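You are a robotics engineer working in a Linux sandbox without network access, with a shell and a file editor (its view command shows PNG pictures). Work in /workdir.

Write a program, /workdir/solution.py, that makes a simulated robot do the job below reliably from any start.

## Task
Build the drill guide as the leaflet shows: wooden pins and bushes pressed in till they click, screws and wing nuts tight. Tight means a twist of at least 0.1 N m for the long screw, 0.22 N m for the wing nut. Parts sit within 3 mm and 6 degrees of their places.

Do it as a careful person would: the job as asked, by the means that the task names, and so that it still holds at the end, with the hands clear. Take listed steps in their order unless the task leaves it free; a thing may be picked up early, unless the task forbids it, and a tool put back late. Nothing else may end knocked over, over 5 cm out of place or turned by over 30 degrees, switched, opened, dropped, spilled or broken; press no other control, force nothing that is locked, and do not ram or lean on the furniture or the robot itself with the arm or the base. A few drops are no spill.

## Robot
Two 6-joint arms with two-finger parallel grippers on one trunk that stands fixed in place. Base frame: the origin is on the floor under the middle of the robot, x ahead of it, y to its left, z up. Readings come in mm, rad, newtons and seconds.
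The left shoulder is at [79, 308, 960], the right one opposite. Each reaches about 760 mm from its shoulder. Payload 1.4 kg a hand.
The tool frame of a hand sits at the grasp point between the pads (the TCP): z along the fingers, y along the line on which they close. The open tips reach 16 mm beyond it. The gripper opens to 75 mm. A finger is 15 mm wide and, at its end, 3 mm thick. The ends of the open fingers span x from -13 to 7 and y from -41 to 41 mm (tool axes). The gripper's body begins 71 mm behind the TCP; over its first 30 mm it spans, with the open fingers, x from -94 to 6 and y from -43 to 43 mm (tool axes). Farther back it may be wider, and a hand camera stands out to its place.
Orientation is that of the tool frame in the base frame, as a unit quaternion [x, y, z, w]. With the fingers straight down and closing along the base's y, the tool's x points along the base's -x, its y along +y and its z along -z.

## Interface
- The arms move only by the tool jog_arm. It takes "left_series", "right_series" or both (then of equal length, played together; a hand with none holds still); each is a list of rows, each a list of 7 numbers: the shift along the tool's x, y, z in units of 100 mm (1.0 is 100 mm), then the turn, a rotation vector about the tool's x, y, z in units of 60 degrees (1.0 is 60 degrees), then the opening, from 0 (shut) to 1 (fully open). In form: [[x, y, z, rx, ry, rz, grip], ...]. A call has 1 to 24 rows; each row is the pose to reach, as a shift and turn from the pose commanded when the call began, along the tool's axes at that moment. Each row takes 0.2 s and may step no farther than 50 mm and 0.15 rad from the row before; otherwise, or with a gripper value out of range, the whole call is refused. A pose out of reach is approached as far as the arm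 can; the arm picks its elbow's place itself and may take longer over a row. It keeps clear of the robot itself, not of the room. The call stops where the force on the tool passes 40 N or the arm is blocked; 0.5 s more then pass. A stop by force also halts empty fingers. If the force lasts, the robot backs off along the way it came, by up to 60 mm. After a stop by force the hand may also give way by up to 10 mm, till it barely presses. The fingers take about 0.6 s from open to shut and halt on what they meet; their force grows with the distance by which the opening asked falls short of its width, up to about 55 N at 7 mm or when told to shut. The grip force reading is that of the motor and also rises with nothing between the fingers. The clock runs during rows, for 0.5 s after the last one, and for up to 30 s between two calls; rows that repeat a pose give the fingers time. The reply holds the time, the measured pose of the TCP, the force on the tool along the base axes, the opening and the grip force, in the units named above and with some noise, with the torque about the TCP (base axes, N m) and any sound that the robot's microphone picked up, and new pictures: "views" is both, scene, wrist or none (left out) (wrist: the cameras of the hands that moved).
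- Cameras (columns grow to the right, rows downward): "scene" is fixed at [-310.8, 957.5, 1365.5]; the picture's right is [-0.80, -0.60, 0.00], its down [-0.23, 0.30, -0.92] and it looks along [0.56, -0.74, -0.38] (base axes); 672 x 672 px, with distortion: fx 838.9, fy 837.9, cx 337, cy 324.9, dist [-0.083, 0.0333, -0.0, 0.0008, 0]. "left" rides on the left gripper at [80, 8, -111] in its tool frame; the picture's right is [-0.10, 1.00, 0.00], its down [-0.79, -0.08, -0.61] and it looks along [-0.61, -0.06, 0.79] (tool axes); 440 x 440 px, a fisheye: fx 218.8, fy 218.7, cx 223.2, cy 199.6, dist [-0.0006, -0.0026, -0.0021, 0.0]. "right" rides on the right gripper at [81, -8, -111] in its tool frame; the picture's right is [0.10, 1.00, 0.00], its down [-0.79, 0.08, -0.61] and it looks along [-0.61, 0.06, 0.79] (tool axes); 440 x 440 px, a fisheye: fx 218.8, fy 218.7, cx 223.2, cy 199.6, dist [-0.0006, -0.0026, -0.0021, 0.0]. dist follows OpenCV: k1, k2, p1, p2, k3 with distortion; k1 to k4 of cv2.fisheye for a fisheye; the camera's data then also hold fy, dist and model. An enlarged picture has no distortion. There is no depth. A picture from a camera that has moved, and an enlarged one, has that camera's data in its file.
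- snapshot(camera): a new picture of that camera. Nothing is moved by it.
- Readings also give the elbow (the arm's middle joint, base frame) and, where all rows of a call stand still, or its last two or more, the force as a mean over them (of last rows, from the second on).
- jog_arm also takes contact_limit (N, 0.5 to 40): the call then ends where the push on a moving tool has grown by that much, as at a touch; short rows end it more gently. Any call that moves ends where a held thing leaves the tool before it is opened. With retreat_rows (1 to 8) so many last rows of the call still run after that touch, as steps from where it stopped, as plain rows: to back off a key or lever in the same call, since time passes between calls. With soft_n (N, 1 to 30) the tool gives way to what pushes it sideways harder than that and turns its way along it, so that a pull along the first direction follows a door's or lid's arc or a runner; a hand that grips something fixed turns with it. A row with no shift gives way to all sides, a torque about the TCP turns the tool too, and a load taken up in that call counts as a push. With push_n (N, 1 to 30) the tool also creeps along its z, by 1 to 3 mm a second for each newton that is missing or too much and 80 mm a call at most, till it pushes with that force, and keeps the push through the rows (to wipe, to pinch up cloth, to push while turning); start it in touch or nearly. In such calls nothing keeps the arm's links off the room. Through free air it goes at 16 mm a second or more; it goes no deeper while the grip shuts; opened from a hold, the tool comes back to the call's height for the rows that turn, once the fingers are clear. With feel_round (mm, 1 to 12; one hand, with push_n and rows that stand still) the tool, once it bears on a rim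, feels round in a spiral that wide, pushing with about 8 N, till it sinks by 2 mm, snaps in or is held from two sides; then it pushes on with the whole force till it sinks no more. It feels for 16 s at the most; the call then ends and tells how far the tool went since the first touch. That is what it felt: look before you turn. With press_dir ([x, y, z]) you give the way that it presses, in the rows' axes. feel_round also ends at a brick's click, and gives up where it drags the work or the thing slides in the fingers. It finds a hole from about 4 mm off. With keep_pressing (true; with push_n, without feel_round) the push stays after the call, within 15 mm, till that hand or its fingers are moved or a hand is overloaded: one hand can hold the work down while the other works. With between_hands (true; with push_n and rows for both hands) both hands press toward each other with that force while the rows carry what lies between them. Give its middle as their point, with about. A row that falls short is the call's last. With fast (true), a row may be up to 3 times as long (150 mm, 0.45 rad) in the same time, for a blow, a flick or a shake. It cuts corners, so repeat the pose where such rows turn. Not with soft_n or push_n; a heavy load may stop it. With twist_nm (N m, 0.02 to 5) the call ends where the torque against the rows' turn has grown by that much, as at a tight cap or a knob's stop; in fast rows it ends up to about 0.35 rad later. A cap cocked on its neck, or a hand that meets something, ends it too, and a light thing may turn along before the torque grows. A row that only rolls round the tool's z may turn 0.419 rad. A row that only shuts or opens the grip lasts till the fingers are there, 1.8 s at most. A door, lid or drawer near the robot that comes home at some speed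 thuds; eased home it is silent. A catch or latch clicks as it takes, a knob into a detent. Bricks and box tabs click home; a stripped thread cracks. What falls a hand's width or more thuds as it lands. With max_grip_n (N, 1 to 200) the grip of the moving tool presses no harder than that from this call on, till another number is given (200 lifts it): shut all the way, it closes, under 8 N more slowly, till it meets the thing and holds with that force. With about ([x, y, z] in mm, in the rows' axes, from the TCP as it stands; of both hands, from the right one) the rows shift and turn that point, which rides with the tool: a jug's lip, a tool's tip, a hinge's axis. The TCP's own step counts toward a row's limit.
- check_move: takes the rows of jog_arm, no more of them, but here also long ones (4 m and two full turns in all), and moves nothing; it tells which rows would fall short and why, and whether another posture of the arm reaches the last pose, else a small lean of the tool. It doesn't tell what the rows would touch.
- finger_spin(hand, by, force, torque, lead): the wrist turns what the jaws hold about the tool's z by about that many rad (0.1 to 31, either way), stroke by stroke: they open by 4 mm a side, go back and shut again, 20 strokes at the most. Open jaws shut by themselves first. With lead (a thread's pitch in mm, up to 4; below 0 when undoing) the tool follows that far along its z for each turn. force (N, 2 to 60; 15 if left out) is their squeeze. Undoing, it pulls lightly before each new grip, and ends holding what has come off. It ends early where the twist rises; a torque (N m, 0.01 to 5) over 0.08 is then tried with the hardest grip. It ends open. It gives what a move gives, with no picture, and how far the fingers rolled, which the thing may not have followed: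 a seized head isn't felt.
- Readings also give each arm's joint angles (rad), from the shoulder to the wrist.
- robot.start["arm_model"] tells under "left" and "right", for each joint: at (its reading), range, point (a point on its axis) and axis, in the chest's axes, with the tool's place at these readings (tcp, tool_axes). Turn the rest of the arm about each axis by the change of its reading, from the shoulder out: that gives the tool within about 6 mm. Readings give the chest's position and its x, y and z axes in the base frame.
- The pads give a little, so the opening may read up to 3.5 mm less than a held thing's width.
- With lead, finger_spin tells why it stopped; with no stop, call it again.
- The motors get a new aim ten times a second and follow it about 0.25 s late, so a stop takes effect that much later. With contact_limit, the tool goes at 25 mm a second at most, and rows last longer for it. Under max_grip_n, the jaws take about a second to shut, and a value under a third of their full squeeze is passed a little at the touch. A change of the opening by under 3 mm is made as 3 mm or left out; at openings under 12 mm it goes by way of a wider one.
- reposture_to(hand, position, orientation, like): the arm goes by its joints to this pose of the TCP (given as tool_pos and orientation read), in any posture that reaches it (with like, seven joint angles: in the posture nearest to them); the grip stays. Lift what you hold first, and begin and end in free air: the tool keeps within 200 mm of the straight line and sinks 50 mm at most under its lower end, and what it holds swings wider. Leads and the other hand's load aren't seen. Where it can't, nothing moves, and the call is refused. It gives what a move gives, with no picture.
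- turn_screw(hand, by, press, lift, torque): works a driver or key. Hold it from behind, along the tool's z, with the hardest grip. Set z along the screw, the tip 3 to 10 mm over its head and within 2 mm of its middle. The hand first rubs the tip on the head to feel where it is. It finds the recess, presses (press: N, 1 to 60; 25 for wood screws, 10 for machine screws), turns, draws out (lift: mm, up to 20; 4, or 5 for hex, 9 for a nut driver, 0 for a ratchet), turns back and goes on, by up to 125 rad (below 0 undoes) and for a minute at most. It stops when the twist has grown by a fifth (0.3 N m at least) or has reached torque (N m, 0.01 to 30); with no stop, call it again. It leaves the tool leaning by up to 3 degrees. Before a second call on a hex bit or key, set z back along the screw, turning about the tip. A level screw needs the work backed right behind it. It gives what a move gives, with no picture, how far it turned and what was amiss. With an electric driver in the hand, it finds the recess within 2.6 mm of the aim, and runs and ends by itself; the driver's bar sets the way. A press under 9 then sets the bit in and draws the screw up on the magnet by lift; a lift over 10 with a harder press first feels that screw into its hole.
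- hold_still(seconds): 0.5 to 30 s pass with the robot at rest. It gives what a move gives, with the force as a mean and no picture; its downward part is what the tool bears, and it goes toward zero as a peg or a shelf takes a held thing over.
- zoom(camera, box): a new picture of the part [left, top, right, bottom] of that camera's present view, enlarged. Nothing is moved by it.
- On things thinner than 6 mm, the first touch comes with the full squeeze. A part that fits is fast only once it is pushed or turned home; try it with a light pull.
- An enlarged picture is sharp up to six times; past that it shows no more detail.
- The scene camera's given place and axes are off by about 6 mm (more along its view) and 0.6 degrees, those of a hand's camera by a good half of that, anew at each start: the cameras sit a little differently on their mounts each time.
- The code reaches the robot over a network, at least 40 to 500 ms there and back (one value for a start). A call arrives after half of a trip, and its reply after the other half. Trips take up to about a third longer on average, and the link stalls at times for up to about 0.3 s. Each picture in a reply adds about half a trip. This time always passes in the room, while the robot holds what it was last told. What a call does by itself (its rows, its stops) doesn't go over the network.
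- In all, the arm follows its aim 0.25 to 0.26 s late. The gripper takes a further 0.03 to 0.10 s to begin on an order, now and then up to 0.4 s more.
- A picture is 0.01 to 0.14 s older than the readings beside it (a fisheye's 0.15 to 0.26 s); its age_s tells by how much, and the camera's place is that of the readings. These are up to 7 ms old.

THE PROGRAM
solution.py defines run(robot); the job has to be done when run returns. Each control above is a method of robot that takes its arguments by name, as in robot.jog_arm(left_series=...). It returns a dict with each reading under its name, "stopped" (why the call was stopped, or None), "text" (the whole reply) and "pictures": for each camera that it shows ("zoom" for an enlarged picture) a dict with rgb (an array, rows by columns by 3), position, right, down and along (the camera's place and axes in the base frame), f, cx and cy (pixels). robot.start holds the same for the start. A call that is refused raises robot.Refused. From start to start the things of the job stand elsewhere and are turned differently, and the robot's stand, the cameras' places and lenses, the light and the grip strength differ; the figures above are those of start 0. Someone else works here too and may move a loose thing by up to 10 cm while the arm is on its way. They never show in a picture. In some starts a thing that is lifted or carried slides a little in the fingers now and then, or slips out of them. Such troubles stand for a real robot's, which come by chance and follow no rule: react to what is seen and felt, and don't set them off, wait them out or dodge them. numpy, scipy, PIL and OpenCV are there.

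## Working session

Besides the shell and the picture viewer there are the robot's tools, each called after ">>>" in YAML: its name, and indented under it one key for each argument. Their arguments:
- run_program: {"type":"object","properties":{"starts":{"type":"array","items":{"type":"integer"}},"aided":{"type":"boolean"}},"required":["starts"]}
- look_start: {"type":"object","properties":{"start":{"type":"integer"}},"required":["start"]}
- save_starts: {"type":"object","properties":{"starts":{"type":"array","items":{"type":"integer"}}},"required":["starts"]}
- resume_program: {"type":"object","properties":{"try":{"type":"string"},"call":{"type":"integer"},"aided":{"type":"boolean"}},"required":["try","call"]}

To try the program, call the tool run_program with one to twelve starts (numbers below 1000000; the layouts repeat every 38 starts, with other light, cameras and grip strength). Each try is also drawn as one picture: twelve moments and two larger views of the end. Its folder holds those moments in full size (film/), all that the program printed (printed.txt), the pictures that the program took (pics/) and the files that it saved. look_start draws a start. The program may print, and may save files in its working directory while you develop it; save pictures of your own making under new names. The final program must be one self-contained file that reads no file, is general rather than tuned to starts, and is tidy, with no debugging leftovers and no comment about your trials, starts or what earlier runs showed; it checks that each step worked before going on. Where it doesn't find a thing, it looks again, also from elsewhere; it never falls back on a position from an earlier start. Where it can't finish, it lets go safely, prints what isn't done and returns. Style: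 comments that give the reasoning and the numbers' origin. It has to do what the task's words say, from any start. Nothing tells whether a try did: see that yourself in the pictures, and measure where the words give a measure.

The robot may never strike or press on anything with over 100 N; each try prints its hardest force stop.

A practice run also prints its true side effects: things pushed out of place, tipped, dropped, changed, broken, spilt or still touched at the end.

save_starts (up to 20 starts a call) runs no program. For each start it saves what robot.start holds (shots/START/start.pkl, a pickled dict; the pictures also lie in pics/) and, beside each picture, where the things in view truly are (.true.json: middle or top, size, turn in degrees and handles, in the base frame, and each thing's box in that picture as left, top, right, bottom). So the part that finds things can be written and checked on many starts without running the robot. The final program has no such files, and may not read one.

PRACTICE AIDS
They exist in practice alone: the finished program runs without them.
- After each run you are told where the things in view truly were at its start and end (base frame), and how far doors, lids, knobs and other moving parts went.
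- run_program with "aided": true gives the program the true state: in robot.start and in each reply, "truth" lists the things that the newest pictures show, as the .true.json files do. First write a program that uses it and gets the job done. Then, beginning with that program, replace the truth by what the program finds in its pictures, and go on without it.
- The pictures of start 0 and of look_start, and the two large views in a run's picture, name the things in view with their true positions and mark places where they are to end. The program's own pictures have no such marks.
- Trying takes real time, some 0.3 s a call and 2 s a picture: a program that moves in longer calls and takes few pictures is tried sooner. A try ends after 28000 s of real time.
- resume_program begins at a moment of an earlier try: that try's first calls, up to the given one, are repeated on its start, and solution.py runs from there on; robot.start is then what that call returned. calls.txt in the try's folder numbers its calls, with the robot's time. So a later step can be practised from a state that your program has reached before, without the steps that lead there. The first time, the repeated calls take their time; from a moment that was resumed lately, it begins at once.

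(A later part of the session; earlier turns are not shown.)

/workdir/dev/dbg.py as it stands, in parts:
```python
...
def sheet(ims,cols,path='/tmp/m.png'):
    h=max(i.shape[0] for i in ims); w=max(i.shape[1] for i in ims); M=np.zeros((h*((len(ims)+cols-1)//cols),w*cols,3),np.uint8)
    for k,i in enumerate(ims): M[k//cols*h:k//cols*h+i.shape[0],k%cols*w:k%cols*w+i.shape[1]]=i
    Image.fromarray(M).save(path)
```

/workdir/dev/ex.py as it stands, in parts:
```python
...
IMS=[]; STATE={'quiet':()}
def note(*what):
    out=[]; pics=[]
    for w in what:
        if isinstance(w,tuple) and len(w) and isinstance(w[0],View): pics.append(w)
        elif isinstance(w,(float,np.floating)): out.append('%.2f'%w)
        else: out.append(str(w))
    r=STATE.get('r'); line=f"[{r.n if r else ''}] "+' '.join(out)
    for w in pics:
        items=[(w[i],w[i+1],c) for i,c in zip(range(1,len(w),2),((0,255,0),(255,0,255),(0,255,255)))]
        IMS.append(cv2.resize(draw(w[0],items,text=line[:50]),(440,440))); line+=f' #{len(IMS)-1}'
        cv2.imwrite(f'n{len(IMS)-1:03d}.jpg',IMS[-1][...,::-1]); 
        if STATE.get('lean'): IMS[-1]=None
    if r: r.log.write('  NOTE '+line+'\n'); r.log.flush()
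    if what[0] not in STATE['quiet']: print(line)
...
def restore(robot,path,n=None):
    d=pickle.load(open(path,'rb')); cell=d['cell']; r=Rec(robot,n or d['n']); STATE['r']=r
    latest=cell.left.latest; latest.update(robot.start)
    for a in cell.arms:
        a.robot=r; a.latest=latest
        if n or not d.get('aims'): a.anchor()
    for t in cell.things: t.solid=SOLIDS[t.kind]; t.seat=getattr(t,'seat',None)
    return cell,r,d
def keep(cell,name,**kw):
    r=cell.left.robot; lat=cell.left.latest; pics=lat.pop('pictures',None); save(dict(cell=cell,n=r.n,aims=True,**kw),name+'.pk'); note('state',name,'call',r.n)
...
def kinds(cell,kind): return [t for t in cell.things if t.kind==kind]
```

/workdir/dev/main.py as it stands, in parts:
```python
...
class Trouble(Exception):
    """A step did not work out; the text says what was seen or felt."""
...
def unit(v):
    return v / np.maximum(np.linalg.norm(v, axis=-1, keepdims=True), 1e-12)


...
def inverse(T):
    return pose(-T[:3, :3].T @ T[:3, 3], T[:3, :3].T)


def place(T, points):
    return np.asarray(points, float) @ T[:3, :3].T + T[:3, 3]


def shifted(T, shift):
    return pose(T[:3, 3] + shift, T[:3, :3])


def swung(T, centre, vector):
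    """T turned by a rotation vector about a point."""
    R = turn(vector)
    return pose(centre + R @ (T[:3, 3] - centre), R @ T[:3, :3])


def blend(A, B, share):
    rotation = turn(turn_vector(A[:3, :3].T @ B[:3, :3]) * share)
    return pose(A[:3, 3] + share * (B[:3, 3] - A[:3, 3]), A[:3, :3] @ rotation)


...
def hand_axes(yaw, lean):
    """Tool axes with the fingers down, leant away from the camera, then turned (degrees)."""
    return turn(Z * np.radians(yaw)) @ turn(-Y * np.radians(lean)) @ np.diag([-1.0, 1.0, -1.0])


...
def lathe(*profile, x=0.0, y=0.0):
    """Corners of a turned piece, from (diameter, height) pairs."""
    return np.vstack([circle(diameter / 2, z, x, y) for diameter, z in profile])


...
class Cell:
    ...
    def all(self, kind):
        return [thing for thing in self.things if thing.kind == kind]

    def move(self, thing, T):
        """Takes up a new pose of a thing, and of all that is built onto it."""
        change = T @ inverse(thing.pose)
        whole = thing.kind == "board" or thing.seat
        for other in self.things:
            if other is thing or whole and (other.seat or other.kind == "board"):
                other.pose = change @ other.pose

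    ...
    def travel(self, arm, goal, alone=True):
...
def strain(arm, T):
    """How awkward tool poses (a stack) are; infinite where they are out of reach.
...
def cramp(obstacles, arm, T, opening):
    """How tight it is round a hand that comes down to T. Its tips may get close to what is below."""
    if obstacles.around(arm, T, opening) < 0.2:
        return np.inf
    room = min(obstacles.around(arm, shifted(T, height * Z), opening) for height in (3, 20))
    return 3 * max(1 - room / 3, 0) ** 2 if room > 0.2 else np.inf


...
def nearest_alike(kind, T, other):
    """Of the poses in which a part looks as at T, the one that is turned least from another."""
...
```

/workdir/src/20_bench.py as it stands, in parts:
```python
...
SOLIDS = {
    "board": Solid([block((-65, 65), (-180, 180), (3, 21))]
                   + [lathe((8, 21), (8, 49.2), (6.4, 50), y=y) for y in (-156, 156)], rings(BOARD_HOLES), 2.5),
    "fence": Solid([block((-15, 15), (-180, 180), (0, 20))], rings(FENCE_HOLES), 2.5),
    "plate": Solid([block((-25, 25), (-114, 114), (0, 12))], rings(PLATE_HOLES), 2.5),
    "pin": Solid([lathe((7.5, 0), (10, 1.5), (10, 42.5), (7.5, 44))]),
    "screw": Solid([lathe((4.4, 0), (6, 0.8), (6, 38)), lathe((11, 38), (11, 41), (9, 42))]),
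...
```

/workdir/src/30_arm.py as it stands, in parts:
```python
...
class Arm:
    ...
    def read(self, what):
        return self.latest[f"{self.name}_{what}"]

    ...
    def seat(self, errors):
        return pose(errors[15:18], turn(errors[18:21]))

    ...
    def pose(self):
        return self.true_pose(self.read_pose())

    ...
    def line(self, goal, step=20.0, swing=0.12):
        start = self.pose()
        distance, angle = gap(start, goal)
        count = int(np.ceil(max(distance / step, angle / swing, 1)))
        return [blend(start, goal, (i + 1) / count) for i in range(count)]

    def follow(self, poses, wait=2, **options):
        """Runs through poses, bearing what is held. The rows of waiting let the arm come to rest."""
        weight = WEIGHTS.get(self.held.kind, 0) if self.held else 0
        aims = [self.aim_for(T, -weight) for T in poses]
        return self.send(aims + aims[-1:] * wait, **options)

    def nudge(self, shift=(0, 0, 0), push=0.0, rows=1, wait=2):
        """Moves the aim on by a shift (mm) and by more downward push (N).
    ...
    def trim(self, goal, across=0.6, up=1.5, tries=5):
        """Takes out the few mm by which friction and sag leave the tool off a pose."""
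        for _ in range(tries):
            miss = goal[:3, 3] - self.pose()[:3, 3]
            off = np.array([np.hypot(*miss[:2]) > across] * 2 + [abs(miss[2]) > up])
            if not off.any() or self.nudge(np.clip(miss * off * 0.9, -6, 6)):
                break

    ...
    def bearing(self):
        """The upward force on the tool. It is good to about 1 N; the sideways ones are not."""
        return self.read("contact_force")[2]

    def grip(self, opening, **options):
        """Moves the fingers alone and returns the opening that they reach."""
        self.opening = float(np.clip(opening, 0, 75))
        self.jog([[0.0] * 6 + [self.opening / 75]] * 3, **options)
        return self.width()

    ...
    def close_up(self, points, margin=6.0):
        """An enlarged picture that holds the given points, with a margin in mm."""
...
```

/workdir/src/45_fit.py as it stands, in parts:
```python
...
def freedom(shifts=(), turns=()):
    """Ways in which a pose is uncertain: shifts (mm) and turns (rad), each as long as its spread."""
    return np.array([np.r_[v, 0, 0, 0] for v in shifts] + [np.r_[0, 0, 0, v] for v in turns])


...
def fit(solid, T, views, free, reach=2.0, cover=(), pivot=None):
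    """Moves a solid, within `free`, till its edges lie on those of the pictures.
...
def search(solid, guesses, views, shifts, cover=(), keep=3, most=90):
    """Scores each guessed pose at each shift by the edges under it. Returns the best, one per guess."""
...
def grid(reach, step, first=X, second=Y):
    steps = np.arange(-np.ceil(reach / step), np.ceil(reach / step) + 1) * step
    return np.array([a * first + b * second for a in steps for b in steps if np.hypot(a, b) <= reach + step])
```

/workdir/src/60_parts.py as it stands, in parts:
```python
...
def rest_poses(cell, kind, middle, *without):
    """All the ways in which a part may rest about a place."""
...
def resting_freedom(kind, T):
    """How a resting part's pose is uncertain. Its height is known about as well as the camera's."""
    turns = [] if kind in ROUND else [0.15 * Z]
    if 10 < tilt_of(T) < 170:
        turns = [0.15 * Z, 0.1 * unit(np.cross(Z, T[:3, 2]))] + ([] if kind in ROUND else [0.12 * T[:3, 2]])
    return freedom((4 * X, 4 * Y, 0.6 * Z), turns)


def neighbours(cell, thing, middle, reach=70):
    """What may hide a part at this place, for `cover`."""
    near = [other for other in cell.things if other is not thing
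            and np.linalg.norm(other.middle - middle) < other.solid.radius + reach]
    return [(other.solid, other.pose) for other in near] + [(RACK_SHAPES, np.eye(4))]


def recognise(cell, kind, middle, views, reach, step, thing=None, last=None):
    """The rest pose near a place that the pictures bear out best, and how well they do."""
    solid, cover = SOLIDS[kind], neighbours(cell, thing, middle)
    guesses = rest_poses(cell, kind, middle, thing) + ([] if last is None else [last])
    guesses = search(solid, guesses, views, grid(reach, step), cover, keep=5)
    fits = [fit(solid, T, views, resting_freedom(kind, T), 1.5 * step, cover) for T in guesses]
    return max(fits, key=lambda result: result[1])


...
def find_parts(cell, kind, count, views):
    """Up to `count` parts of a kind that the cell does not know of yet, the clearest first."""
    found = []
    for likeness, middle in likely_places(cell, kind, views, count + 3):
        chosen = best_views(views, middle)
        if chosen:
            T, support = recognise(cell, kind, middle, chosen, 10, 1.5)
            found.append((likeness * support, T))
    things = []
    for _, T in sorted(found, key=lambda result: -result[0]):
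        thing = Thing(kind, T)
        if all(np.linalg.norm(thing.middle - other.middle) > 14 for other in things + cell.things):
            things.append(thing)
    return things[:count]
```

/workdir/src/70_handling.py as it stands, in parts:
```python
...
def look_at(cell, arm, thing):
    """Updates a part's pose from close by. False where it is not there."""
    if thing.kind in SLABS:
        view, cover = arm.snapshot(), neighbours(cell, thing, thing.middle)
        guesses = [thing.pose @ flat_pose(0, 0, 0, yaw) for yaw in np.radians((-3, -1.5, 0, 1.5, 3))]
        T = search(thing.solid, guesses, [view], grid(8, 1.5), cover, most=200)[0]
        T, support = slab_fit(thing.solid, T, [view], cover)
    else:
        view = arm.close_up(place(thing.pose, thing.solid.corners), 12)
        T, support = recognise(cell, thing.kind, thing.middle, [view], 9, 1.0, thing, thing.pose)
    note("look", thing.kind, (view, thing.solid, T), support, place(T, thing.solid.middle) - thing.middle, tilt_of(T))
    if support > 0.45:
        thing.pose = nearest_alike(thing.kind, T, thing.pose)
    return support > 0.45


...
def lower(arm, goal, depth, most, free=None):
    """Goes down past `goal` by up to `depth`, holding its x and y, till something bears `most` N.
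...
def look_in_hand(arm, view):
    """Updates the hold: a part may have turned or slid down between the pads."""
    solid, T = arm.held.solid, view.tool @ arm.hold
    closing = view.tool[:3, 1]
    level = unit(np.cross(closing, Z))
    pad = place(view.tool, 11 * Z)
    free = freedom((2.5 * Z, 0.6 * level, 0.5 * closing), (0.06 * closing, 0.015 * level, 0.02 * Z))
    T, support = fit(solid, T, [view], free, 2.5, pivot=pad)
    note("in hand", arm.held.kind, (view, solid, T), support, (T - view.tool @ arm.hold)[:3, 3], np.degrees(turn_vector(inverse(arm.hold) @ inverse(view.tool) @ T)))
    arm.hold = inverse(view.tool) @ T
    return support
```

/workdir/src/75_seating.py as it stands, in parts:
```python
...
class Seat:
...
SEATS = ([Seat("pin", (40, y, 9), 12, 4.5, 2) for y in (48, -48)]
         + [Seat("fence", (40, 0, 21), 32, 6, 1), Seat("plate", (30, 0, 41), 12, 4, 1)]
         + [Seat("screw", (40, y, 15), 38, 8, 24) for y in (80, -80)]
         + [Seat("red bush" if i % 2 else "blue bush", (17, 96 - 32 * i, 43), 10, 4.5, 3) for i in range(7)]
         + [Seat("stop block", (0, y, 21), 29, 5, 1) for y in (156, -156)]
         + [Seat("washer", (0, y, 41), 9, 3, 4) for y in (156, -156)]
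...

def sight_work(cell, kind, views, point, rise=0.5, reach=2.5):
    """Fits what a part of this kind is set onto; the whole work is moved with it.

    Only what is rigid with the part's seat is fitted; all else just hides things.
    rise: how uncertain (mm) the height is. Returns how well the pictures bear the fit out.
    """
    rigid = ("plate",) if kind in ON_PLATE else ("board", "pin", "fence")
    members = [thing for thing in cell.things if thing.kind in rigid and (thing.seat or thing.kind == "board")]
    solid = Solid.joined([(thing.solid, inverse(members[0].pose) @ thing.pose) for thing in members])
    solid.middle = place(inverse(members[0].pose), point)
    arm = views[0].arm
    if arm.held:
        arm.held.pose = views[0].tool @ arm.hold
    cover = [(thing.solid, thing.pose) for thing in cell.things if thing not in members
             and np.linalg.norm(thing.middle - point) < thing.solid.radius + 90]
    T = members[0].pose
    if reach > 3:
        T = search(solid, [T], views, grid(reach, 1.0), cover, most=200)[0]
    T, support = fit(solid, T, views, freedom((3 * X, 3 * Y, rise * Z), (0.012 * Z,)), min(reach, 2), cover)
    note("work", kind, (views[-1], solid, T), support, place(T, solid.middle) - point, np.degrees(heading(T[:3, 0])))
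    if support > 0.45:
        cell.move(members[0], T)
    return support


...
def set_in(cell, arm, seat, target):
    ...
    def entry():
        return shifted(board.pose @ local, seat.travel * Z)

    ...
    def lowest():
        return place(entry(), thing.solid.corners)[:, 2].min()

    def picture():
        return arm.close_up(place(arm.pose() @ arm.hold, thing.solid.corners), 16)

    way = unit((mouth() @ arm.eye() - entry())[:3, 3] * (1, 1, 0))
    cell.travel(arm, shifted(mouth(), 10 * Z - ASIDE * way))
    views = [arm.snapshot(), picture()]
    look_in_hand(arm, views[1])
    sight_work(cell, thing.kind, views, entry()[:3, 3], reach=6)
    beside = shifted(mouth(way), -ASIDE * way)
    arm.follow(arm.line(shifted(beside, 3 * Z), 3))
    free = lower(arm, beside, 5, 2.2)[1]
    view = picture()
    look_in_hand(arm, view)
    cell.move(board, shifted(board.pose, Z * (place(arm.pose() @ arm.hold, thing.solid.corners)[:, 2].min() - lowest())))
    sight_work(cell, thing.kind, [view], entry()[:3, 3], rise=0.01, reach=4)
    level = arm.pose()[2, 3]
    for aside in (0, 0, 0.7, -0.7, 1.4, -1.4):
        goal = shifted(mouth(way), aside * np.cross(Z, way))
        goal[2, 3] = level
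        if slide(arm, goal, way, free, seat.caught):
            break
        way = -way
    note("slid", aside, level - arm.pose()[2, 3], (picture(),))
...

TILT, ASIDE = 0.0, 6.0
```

>>> resume_program:
  try: "014_start1"
  call: 87

```text
start 1: the program ran to its end; ended at 268 s after 108 calls; force stops 0; side effects: jig dowel1 is still touched; picture: runs/036_start1/film.png
truly, at the start (base frame, mm): guide fence middle [355.0, -112.0, 752.0], turned -90.0 degrees; bush plate middle [285.0, -112.0, 748.0], turned -90.0 degrees; stop block middle [263.0, -304.0, 752.0], turned 74.0 degrees; wide washer middle [375.0, -362.0, 753.0], turned -90.0 degrees; stop block middle [256.0, -367.0, 752.0], turned 109.0 degrees; wide washer middle [375.0, -422.0, 753.0], turned -90.0 degrees; index pin middle [286.0, 70.0, 762.0], turned 119.0 degrees; blue drill bush middle [235.0, 220.0, 752.0], turned -147.0 degrees; red drill bush middle [265.0, 158.0, 752.0], turned 107.0 degrees; blue drill bush middle [332.0, 207.0, 753.0], turned -84.0 degrees; red drill bush middle [465.0, 236.0, 752.0], turned 31.0 degrees; blue drill bush middle [237.0, 305.0, 752.0], turned 131.0 degrees; red drill bush middle [379.0, 158.0, 752.0], turned 106.0 degrees; blue drill bush middle [230.0, 162.0, 752.0], turned 78.0 degrees; locating pin middle [425.0, 288.0, 764.0], turned -90.0 degrees; long screw middle [260.0, 34.0, 746.0], turned -19.0 degrees
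truly, at the end (base frame, mm): guide fence middle [355.0, -112.0, 752.0], turned -90.0 degrees; bush plate middle [285.0, -112.0, 748.0], turned -90.0 degrees; stop block middle [263.0, -304.0, 752.0], turned 74.0 degrees; wide washer middle [375.0, -362.0, 753.0], turned -90.0 degrees; stop block middle [256.0, -367.0, 752.0], turned 109.0 degrees; wide washer middle [375.0, -422.0, 753.0], turned -90.0 degrees; index pin middle [286.0, 70.0, 762.0], turned 119.0 degrees; blue drill bush middle [235.0, 220.0, 752.0], turned -147.0 degrees; red drill bush middle [265.0, 158.0, 752.0], turned 107.0 degrees; blue drill bush middle [335.0, 208.0, 751.0], turned -90.0 degrees; red drill bush middle [465.0, 236.0, 752.0], turned 31.0 degrees; blue drill bush middle [237.0, 305.0, 752.0], turned 131.0 degrees; red drill bush middle [379.0, 158.0, 752.0], turned 106.0 degrees; blue drill bush middle [230.0, 162.0, 752.0], turned 78.0 degrees; locating pin middle [522.0, -172.0, 785.0], turned -135.0 degrees; long screw middle [260.0, 34.0, 746.0], turned -19.0 degrees
[89] grasp 0.36 left [  16.3    0.    42.1   -0.  -153.     0. ]
[103] state a0 call 103
[107] in hand pin 0.85 [-1.4  1.1  1. ] [-0.1  1.8  0.3] #1
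[107] work pin 0.85 [ 0.2 -1.3 -2.3] -0.20 #2
[114] in hand pin 0.81 [-0.2  0.3  0.3] [ 0.  -0.3  0.1] #3
[114] work pin 0.94 [ 0.6 -0.9  0. ] -0.20 #4
[124] slid 0 5.38 #5
[125] depth 6.55 []
[129] work pin 0.98 [0.9 1.  0.6] -0.04 #6
[129] high 0.84 [-0.3 -0.1  7.2] #7
[129] state b0 call 129
[129] grasp 2.00 left [  25.5    0.    35.5   -0.  -135.    -0. ]
[138] state a1 call 138
[142] in hand pin 0.47 [ 0.1 -0.4 -0.1] [-0.3 -1.  -0.1] #9
[142] work pin 0.77 [-3.2  1.2  0.3] -0.39 #10
[150] in hand pin 0.58 [ 1.2 -1.4  0.5] [-0.1 -3.1 -0.3] #11
[150] work pin 0.74 [10.1 -7.   0. ] -0.37 #12
[193] slid -1.40 1.49 #13
[195] depth 2.44 []
```

```bash
cd /workdir; grep "NOTE" runs/036_start1/log.txt | sed -n 8,80p | cut -c7-110
```

```text
 [102] grip 8.60 10 [ 1.6 -0.7  0.6] [-0.7  1.8  0.1]
 [103] state a0 call 103
 [107] in hand pin 0.85 [-1.4  1.1  1. ] [-0.1  1.8  0.3] #1
 [107] work pin 0.85 [ 0.2 -1.3 -2.3] -0.20 #2
 [108] lower [ 0.5 -1.  -5.3] 0.00
 [109] lower [-1.6  0.3 -3.4] 0.10
 [110] lower [ 0.2 -0.7  0.9] 0.00
 [111] lower [ 0.4 -0.5  1. ] 1.00
 [112] lower [ 0.5 -0.1  1.5] 1.50
 [113] lower [ 0.1 -0.4  1.3] 2.30
 [114] in hand pin 0.81 [-0.2  0.3  0.3] [ 0.  -0.3  0.1] #3
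 [114] work pin 0.94 [ 0.6 -0.9  0. ] -0.20 #4
 [114] slide 4.03 0.30 0.00 2.30 0.00
 [115] slide 3.84 0.14 -0.22 1.10 2.82
 [116] slide 3.66 -0.36 -0.23 1.20 5.47
 [117] slide 3.13 -0.47 0.05 1.60 7.61
 [118] slide 1.53 2.18 0.91 3.10 8.13
 [119] slide 1.79 0.93 0.92 1.40 9.80
 [120] slide -1.72 1.14 4.38 2.20 7.79
 [121] slide -1.53 -0.18 4.09 1.90 9.48
 [122] slide -2.31 0.05 5.05 2.30 10.20
 [124] slid 0 5.38 #5
 [124] lower [0.  0.  5.4] 4.40
 [125] lower [-1.2 -2.   6.6] 5.40
 [125] depth 6.55 []
 [129] work pin 0.98 [0.9 1.  0.6] -0.04 #6
 [129] high 0.84 [-0.3 -0.1  7.2] #7
 [129] state b0 call 129
 [129] grasp 2.00 left [  25.5    0.    35.5   -0.  -135.    -0. ]
 [132] look pin 0.47 [-1.7  0.3  0.8] 0.00 #8
 [133] lower [-0.3  0.2 -5.4] 0.00
 [134] lower [-0.5 -0.2 -3.7] 0.35
 [135] lower [ 0.1 -0.2 -1.8] 0.50
 [136] lower [ 0.4  0.4 -0.3] -0.30
 [137] grip 8.60 10 [ 0.1 -0.4 -0.5] [-0.1  0.1  0.6]
 [138] state a1 call 138
 [142] in hand pin 0.47 [ 0.1 -0.4 -0.1] [-0.3 -1.  -0.1] #9
 [142] work pin 0.77 [-3.2  1.2  0.3] -0.39 #10
 [143] lower [-1.3 -1.  -5.1] 0.00
 [144] lower [-0.7 -0.  -4.2] 0.35
 [145] lower [ 0.9 -1.3 -0.2] -0.90
 [146] lower [ 1.  -0.9  0.8] 0.50
 [147] lower [-0.2 -0.   3.4] 0.60
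 [148] lower [-0.4  0.2  3.1] -0.60
 [149] lower [-0.3  0.1  5.4] -0.10
 [150] in hand pin 0.58 [ 1.2 -1.4  0.5] [-0.1 -3.1 -0.3] #11
 [150] work pin 0.74 [10.1 -7.   0. ] -0.37 #12
 [150] slide -6.14 -2.74 0.00 -0.10 0.00
 [151] slide 6.14 2.74 0.00 0.90 0.00
 [152] slide 3.89 2.14 -0.11 0.50 0.67
 [153] slide 3.36 1.77 1.30 3.20 2.94
 [154] slide 0.46 2.19 1.53 4.20 2.41
 [155] slide -1.35 1.26 0.82 2.60 2.01
 [156] slide -3.04 -0.50 0.59 2.80 1.82
 [157] slide -4.33 -0.07 1.03 3.20 2.03
 [158] slide 4.53 -0.55 1.32 2.80 0.00
 [159] slide 4.41 1.27 0.21 -0.80 2.88
 [160] slide 1.73 -0.19 1.38 1.30 3.20
 [161] slide 0.25 -2.15 2.13 3.50 3.22
 [162] slide -0.43 -0.43 1.51 3.50 4.12
 [163] slide -0.86 0.24 1.40 2.30 5.19
 [164] slide -1.86 0.20 1.25 1.50 5.69
 [165] slide -3.21 -0.08 1.89 3.00 5.84
 [166] slide -5.12 -0.17 2.21 3.60 5.43
 [167] slide 5.38 -0.31 2.30 5.10 0.00
 [168] slide 4.83 1.07 1.83 4.50 2.44
 [169] slide 4.44 0.07 1.16 4.60 5.05
 [170] slide 1.21 0.19 0.69 2.80 4.83
 [171] slide 0.97 0.32 1.09 3.20 6.08
 [172] slide -1.28 0.21 1.29 2.50 5.34
 [173] slide -1.89 1.30 0.91 2.80 6.22
 [174] slide -3.83 -1.31 1.29 1.90 5.79
 [175] slide -5.62 1.40 1.16 1.50 5.49
```

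View /workdir/runs/036_start1/m.png

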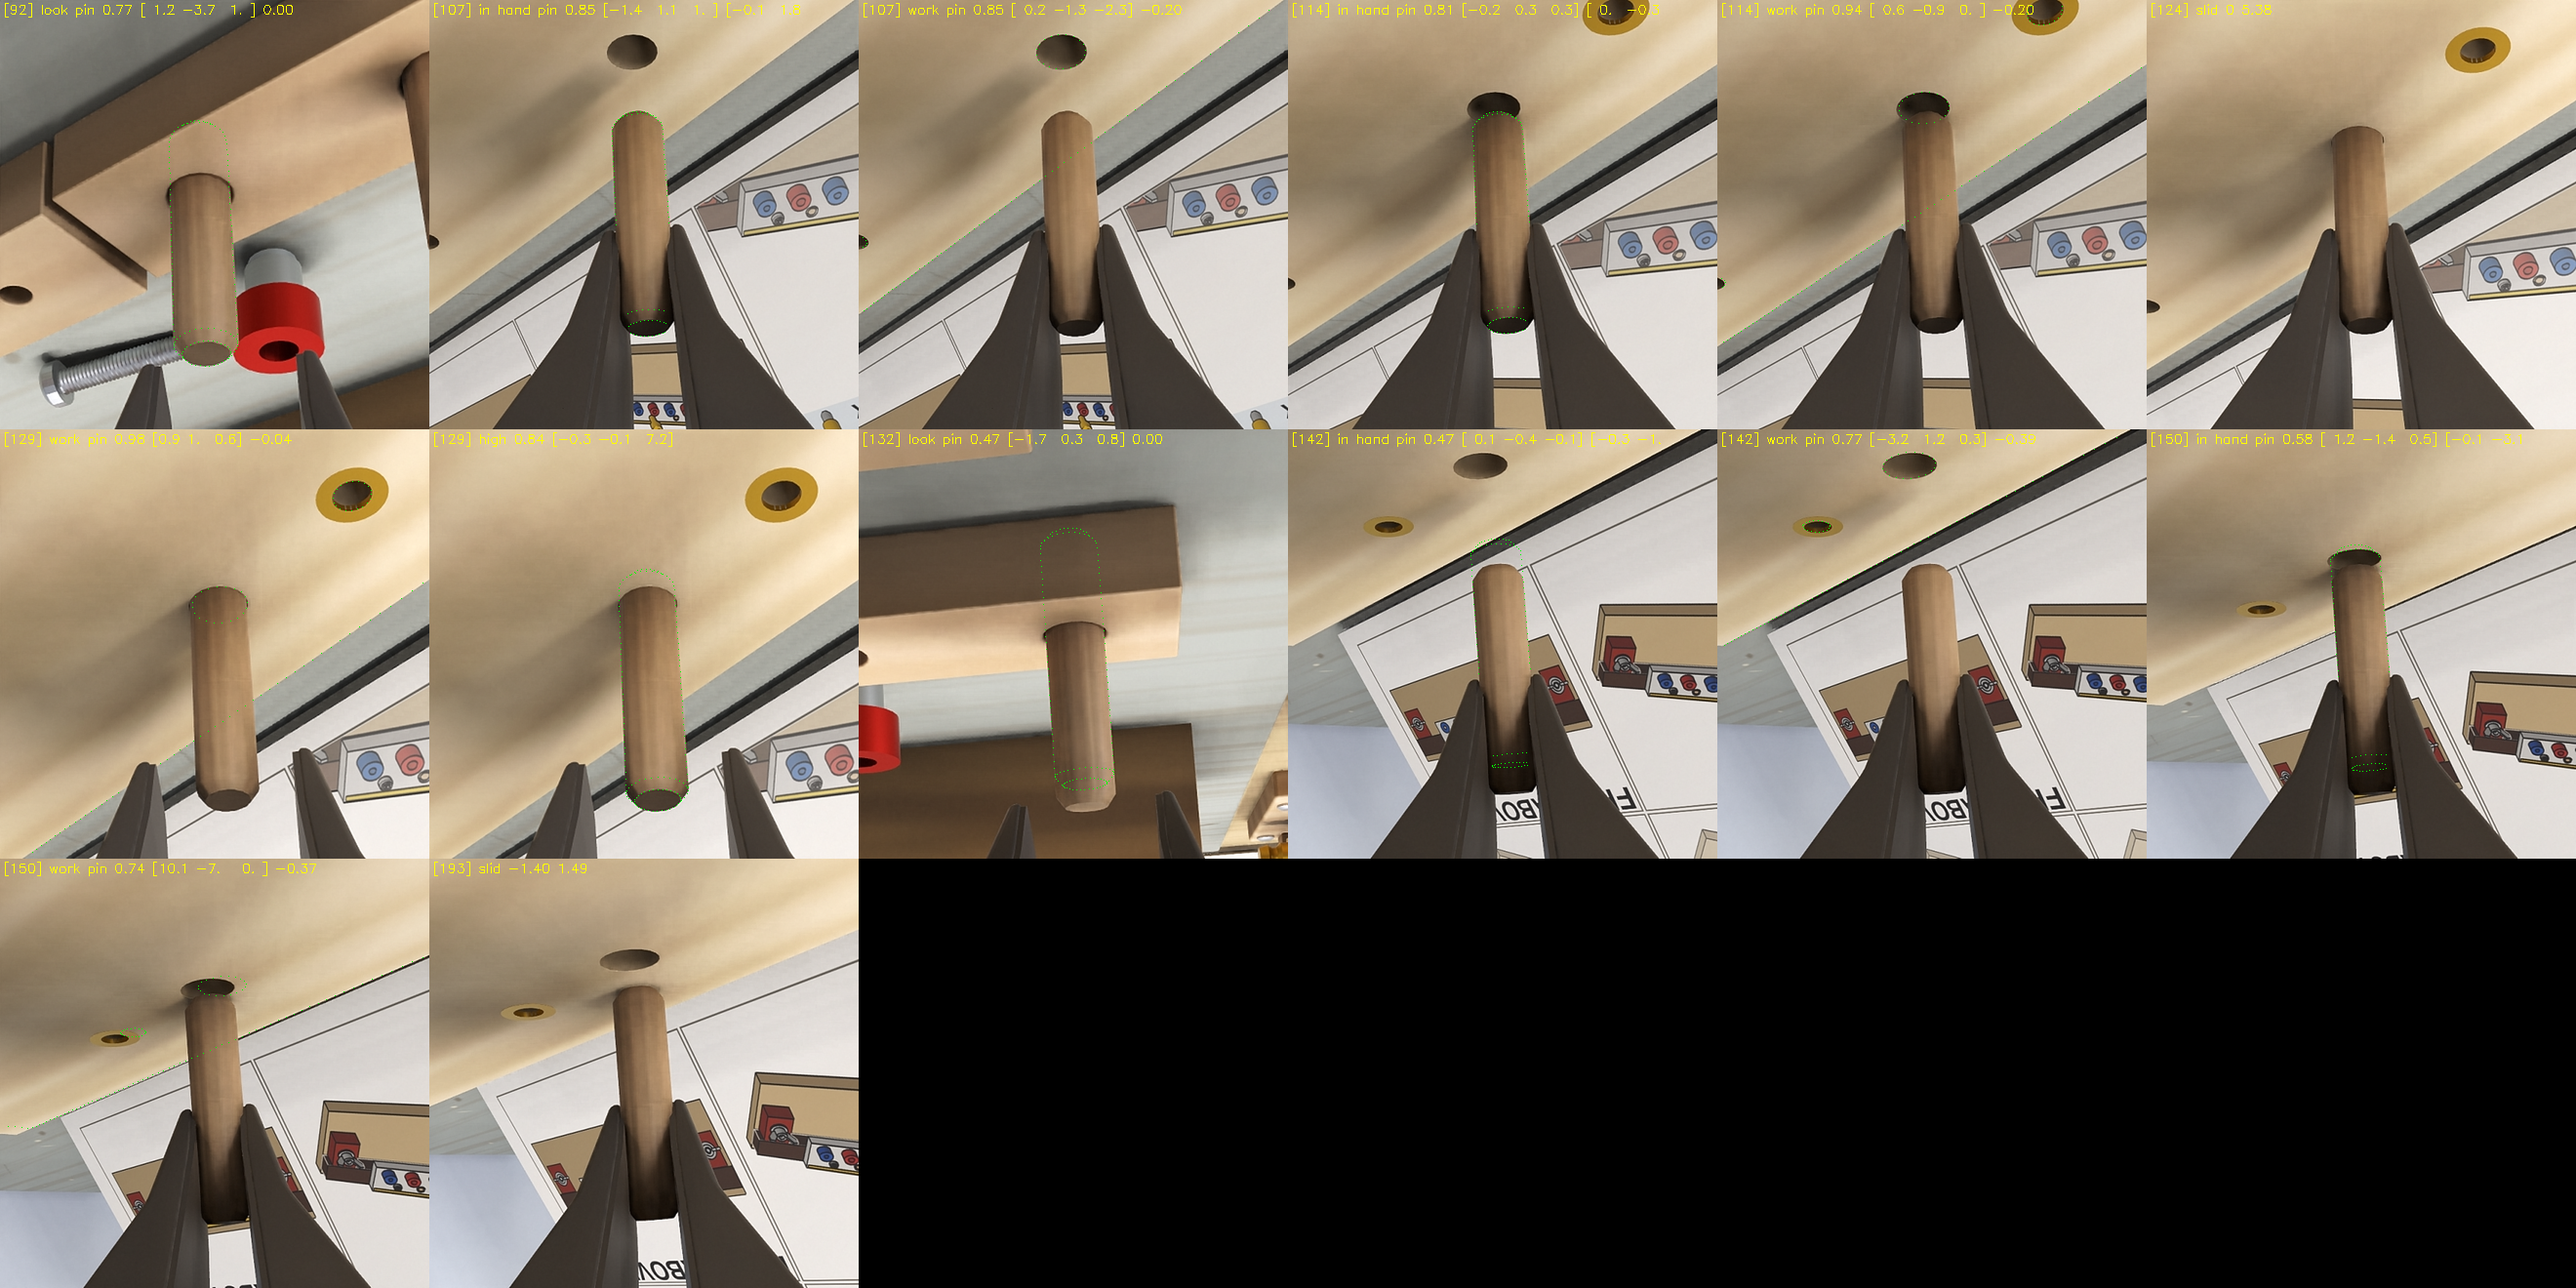

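```bash
cd /workdir && df -h . | tail -1 && python - <<'E'
p='src/45_fit.py'; s=open(p).read()
s+='''def view_grid(view, point, reach, step, rise):
    """Shifts that move a point evenly over the picture, each the likeliest one that does so.

    rise: how uncertain the point's height is, for 1 mm that its place is.
    """
    ray = unit(point - view.eye)
    across = unit(np.cross(ray, view.pose[:3, 1]) * (1, 1, 0))
    upward = unit(np.cross(across, ray))
    likeliest = upward * (1, 1, rise ** 2)
    return grid(reach, step, across, likeliest / (likeliest @ upward))


'''
open(p,'w').write(s)
p='src/60_parts.py'; s=open(p).read()
s=s.replace('''    return freedom((4 * X, 4 * Y, 0.6 * Z), turns)''','''    return freedom((4 * X, 4 * Y, 0.6 * Z), turns)''')
s=s.replace('''def recognise(cell, kind, middle, views, reach, step, thing=None, last=None):
    """The rest pose near a place that the pictures bear out best, and how well they do."""
    solid, cover = SOLIDS[kind], neighbours(cell, thing, middle)
    guesses = rest_poses(cell, kind, middle, thing) + ([] if last is None else [last])
    guesses = search(solid, guesses, views, grid(reach, step), cover, keep=5)
    fits = [fit(solid, T, views, resting_freedom(kind, T), 1.5 * step, cover) for T in guesses]
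''','''def recognise(cell, kind, middle, views, shifts, thing=None):
    """The rest pose near a place that the pictures bear out best, and how well they do."""
    solid, cover = SOLIDS[kind], neighbours(cell, thing, middle)
    guesses = rest_poses(cell, kind, middle, thing) + ([thing.pose] if thing else [])
    guesses = search(solid, guesses, views, shifts, cover, keep=5)
    fits = [fit(solid, T, views, resting_freedom(kind, T), 2, cover) for T in guesses]
''')
s=s.replace("recognise(cell, kind, middle, chosen, 10, 1.5)","recognise(cell, kind, middle, chosen, grid(10, 1.5))")
open(p,'w').write(s)
p='src/70_handling.py'; s=open(p).read()
s=s.replace("recognise(cell, thing.kind, thing.middle, [view], 9, 1.0, thing, thing.pose)","recognise(cell, thing.kind, thing.middle, [view], view_grid(view, thing.middle, 9, 0.8, 0.55), thing)")
s=s.replace('''    T, support = fit(solid, T, [view], free, 2.5, pivot=pad)
''','''    guesses = [swung(T, pad, closing * np.radians(angle)) for angle in (0, -3, 3, -6, 6)]
    shifts = np.array([up * Z + side * closing for up in np.arange(-7, 7.1, 0.5) for side in (-1, -0.5, 0, 0.5, 1)])
    T, support = fit(solid, search(solid, guesses, [view], shifts, most=200)[0], [view], free, 1.2, pivot=pad)
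''')
open(p,'w').write(s)
p='src/75_seating.py'; s=open(p).read()
s=s.replace('''    if reach > 3:
        T = search(solid, [T], views, grid(reach, 1.0), cover, most=200)[0]
    T, support = fit(solid, T, views, freedom((3 * X, 3 * Y, rise * Z), (0.012 * Z,)), min(reach, 2), cover)
''','''    T = search(solid, [T], views, view_grid(views[-1], point, reach, reach / 8, rise / 2), cover, most=200)[0]
    T, support = fit(solid, T, views, freedom((3 * X, 3 * Y, rise * Z), (0.012 * Z,)), reach / 4, cover)
''').replace("rise=0.5, reach=2.5):","rise=1.0, reach=7.0):")
s=s.replace('''entry()[:3, 3], reach=6)''','''entry()[:3, 3])''')
s=s.replace('''    free = lower(arm, beside, 5, 2.2)[1]
''','''    free = lower(arm, beside, 10, 2.2)[1]
''')
s=s.replace('''    cell.move(board, shifted(board.pose, Z * (place(arm.pose() @ arm.hold, thing.solid.corners)[:, 2].min() - lowest())))
    sight_work(cell, thing.kind, [view], entry()[:3, 3], rise=0.01, reach=4)''','''    ray = entry()[:3, 3] - view.eye
    cell.move(board, shifted(board.pose, ray / ray[2] * (place(arm.pose() @ arm.hold, thing.solid.corners)[:, 2].min() - lowest())))
    sight_work(cell, thing.kind, [view], entry()[:3, 3], rise=0.01, reach=3)''')
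s=s.replace('''TILT, ASIDE''','''def reach_for(cell, point, tip, opening, *without):
    """The arm, and its pose, that puts a point of the tool on a point of the bench most easily."""
    obstacles, best = cell.obstacles(*without), (np.inf, None, None)
    axes = [hand_axes(yaw, lean) for yaw in range(-120, 121, 15) for lean in range(-15, 46, 5)]
    tools = np.array([pose(point - R @ tip, R) for R in axes])
    for arm in cell.arms:
        costs = strain(arm, tools)
        for i in np.argsort(costs)[:40]:
            if costs[i] < best[0]:
                best = min(best, (costs[i] + cramp(obstacles, arm, tools[i], opening), arm, tools[i]), key=lambda b: b[0])
    if best[1] is None:
        raise Trouble(f"no hand gets at the place {point.round()}")
    return best[1:]


def measure(cell, arm, thing, seat):
    """How high (mm) a part stands over its seat, and how well the picture shows it there."""
    board = cell.all("board")[0]
    local = inverse(board.pose) @ nearest_alike(thing.kind, board.pose @ seat.local, thing.pose)
    thing.pose = board.pose @ local
    view = arm.close_up(place(thing.pose, thing.solid.corners), 14)
    sight_work(cell, thing.kind, [view], thing.pose[:3, 3] + seat.travel * Z)
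    home, cover = board.pose @ local, neighbours(cell, thing, thing.middle)
    T = search(thing.solid, [home], [view], np.outer(np.arange(-2, seat.travel + 1, 0.4), Z), cover, most=200)[0]
    free = freedom((3 * Z, 0.3 * X, 0.3 * Y), (0.02 * X, 0.02 * Y))
    thing.pose, support = fit(thing.solid, T, [view], free, 1, cover, pivot=home[:3, 3] + seat.travel * Z)
    note("high", (view, thing.solid, thing.pose), support, (thing.pose - home)[:3, 3])
    return (thing.pose - home)[2, 3], support


def press(cell, thing, seat, force):
    """Presses on a part's top with the fingertips."""
    opening, tip = 9 if "bush" in thing.kind else 0, np.array([2, 0, 16])

    def top():
        return place(thing.pose, thing.solid.high[2] * Z)

    arm, T = reach_for(cell, top(), tip, opening, thing)
    arm.opening = 24
    cell.travel(arm, shifted(T, 12 * Z))
    measure(cell, arm, thing, seat)
    arm.grip(opening)
    T = shifted(T, top() - place(T, tip))
    arm.follow(arm.line(shifted(T, 3 * Z), 4))
    arm.trim(shifted(T, 3 * Z), 1.0, 5)
    free = lower(arm, T, 8, 2.2)[1]
    for _ in range(16):
        load = arm.bearing() - free
        note("push", (arm.pose() - T)[:3, 3], load, arm.latest["text"].count("heard"))
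        if load > force or arm.nudge(push=min(4, force + 1.5 - load), rows=2, wait=0):
            break
    note("pressed", (arm.close_up([top(), top() - 20 * Z], 16),))
    arm.follow([blend(arm.pose(), shifted(T, 12 * Z), share) for share in (0.3, 0.6, 1)])
    arm.grip(24)
    return measure(cell, arm, thing, seat)


TILT, ASIDE''')
open(p,'w').write(s)
p='src/20_bench.py'; s=open(p).read()
s=s.replace("lathe((7.5, 0), (10, 1.5), (10, 42.5), (7.5, 44))","lathe((7, 0), (10, 2.5), (10, 41.5), (7, 44))")
open(p,'w').write(s)
p='dev/ex.py'; s=open(p).read()
s=s.replace("        if STATE.get('lean')","""        if STATE.get('views') and len(w)>1:
            v=copy.copy(w[0]); v.field=None; v.arm=None; pickle.dump((what[:2] if isinstance(what[1],str) else what[:1],v,w[2]),open(f'v{len(IMS)-1:03d}.pk','wb'))
        if STATE.get('lean')""")
open(p,'w').write(s)
E
python build.py; cat > solution.py <<'E'
import sys; sys.path.insert(0,'/workdir/dev')
from ex import *
STATE['quiet']=('lower','look','grip','slide','work'); STATE['views']=True
def run(robot):
  try:
    cell,r,d=restore(robot,'/workdir/runs/036_start1/b0.pk'); board=kinds(cell,'board')[0]; pin=kinds(cell,'pin')[0]
    for f in (4,9,15,22,30):
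        press(cell,pin,SEATS[0],f); keep(cell,f'p{f}')
  finally: sheet(IMS,7,'m.png')
E
```

```text
/dev/vda        252G  2.8G   79G   4% /
```

>>> resume_program:
  try: "036_start1"
  call: 129

```text
start 1: the program ran to its end; ended at 294 s after 95 calls; force stops 1, the hardest at 40 N; side effects: none; picture: runs/037_start1/film.png
truly, at the start (base frame, mm): guide fence middle [355.0, -112.0, 752.0], turned -90.0 degrees; bush plate middle [285.0, -112.0, 748.0], turned -90.0 degrees; stop block middle [263.0, -304.0, 752.0], turned 74.0 degrees; wide washer middle [375.0, -362.0, 753.0], turned -90.0 degrees; stop block middle [256.0, -367.0, 752.0], turned 109.0 degrees; wide washer middle [375.0, -422.0, 753.0], turned -90.0 degrees; index pin middle [286.0, 70.0, 762.0], turned 119.0 degrees; blue drill bush middle [235.0, 220.0, 752.0], turned -147.0 degrees; red drill bush middle [265.0, 158.0, 752.0], turned 107.0 degrees; blue drill bush middle [332.0, 207.0, 753.0], turned -84.0 degrees; red drill bush middle [465.0, 236.0, 752.0], turned 31.0 degrees; blue drill bush middle [237.0, 305.0, 752.0], turned 131.0 degrees; red drill bush middle [379.0, 158.0, 752.0], turned 106.0 degrees; blue drill bush middle [230.0, 162.0, 752.0], turned 78.0 degrees; locating pin middle [425.0, 288.0, 764.0], turned -90.0 degrees; long screw middle [260.0, 34.0, 746.0], turned -19.0 degrees
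truly, at the end (base frame, mm): guide fence middle [355.0, -112.0, 752.0], turned -90.0 degrees; bush plate middle [285.0, -112.0, 748.0], turned -90.0 degrees; stop block middle [263.0, -304.0, 752.0], turned 74.0 degrees; wide washer middle [375.0, -362.0, 753.0], turned -90.0 degrees; stop block middle [256.0, -367.0, 752.0], turned 109.0 degrees; wide washer middle [375.0, -422.0, 753.0], turned -90.0 degrees; index pin middle [286.0, 70.0, 762.0], turned 119.0 degrees; blue drill bush middle [235.0, 220.0, 752.0], turned -147.0 degrees; red drill bush middle [265.0, 158.0, 752.0], turned 107.0 degrees; blue drill bush middle [335.0, 208.0, 751.0], turned -90.0 degrees; red drill bush middle [465.0, 236.0, 752.0], turned 31.0 degrees; blue drill bush middle [237.0, 305.0, 752.0], turned 131.0 degrees; red drill bush middle [379.0, 158.0, 752.0], turned 106.0 degrees; blue drill bush middle [230.0, 162.0, 752.0], turned 78.0 degrees; locating pin middle [425.0, 288.0, 764.0], turned -90.0 degrees; long screw middle [260.0, 34.0, 746.0], turned -19.0 degrees
[134] high 0.92 [-0.  -0.2  7.8] #1
[142] push [1.2 1.4 4.1] 3.40 0
[143] push [1.1 0.7 3.2] 2.40 0
[144] push [-0.6  0.4  1.1] 5.60 0
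[145] pressed #2
[148] high 0.88 [ 0.1 -0.4  7.3] #4
[148] state p4 call 148
[150] high 0.87 [ 0.1 -0.5  7.4] #6
[158] push [-0.   0.   3.8] 2.30 0
[159] push [-0.4 -0.5  2. ] 6.00 0
[160] push [-2.2  1.1  0.8] 9.30 0
[161] pressed #7
[164] high 0.89 [ 0.1 -0.4  6.5] #9
[164] state p9 call 164
[166] high 0.88 [ 0.2 -0.4  6.6] #11
[173] push [-0.   0.1  3.4] 2.60 0
[174] push [-0.1  0.2  2.3] 7.20 0
[175] push [-0.6 -0.2  1. ] 10.10 0
[176] push [-1.6 -0.3 -1. ] 14.60 0
[177] push [-3.2  0.7 -1.6] 15.20 0
[178] pressed #12
[181] high 0.89 [ 0.2 -0.4  5.6] #14
[181] state p15 call 181
[183] high 0.91 [ 0.2 -0.4  5.5] #16
[190] push [ 0.2 -0.1  3.7] 2.40 0
[191] push [-0.3  0.2  2.1] 6.80 0
[192] push [-0.8  1.1  1.4] 10.10 0
[193] push [-1.4  0.5 -0.2] 12.90 0
[194] push [-1.5 -0.  -1.3] 17.70 0
[195] push [-4.4 -0.3 -4.9] 21.20 0
[196] push [-4.5 -1.1 -5.3] 23.90 0
[197] pressed #17
[200] high 0.89 [ 0.3 -0.4  4.9] #19
[200] state p22 call 200
[202] high 0.88 [ 0.3 -0.4  4.6] #21
[213] push [0.7 0.1 2.9] 2.50 0
[214] push [-0.1  1.   1.9] 7.20 0
[215] push [-0.4  0.7  0.9] 12.20 0
[216] push [-0.8 -0.7 -0.6] 14.30 0
[217] push [-2.6 -0.1 -2.6] 18.50 0
[218] push [-3.3 -1.8 -4.5] 22.80 0
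[221] pressed #22
[224] high 0.90 [ 0.1 -1.   1.5] #24
[224] state p30 call 224
```

```bash
cd /workdir; grep -v NOTE runs/037_start1/log.txt | sed -n 87,93p | sed 's/"left joints allow[^]]*]//' | cut -c1-420; python - <<'E'
import cv2,numpy as np
ims=[cv2.imread(f'/workdir/runs/037_start1/n{i:03d}.jpg') for i in (1,7,17,19,22,24)]
cv2.imwrite('/tmp/m.png',np.vstack([np.hstack(ims[:3]),np.hstack(ims[3:])]))
E
```

```text
216 jog_arm r n=2 [12.7, -9.0, 13.9, 2.2, 2.3, -0.6, 0.0] {} -> t=286.1 p=[506.5, -56.2, 815.3] F=[-0.2, -0.2, 16.3] T=[-0.08, 0.08, -0.05] w=0.0/42.1 {"right joints allow a turn about the tool's z of": [1.222, -2.967]}
217 jog_arm r n=2 [12.3, -8.7, 13.8, 2.2, 2.3, -0.6, 0.0] {} -> t=287.2 p=[504.6, -55.6, 813.1] F=[1.3, 0.6, 20.5] T=[-0.09, 0.02, 0.02] w=0.0/43.1 {"right joints allow a turn about the tool's z of": [1.222, -2.967]}
218 jog_arm r n=2 [11.9, -8.2, 13.8, 2.2, 2.2, -0.6, 0.0] {} -> t=288.2 p=[503.8, -57.3, 811.1] F=[-2.1, -1.0, 24.8] T=[-0.08, 0.0, 0.0] w=0.0/42.4 {"right joints allow a turn about the tool's z of": [1.222, -2.967]}
219 jog_arm r n=2 [11.3, -7.7, 13.7, 2.1, 2.2, -0.5, 0.0] {} -> t=289.2 p=[508.0, -55.0, 815.6] F=[4.7, 3.4, 1.9] T=[0.02, 0.01, 0.0] w=0.0/0.8 {'stopped': 'stopped in row 2 (right hand): the force on the tool passed its limit at 40 N (the readings are from after the stop); the commanded pose is now the measured one', "right joints allow a turn about the tool's z of": [1.222, -2.793], 'heard': 'snap', 'stops so far':
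220 reposture_to r n=0  {'hand': 'right', 'position': [508.0, -55.0, 815.6], 'orientation': [0.139, 0.979, 0.007, 0.148], 'like': [0.494, 0.951, 0.0, 1.075, 0.864, 1.733, 0.757]} -> t=290.1 p=[508.7, -55.2, 816.7] F=[2.4, 1.4, 0.0] T=[-0.03, 0.01, 0.01] w=0.0/0.1 {'stops so far': '1, the hardest at 40 N'}
221 zoom r
222 jog_arm r n=5 [-1.6, -0.4, -11.1, 0.3, 0.6, -0.2, 0.0] {} -> t=291.9 p=[506.9, -55.4, 826.7] F=[-2.4, -0.8, -0.6] T=[0.06, -0.05, -0.06] w=0.0/0.2 {"right joints allow a turn about the tool's z of": [1.222, -2.793], 'stops so far': '1, the hardest at 40 N'}
```

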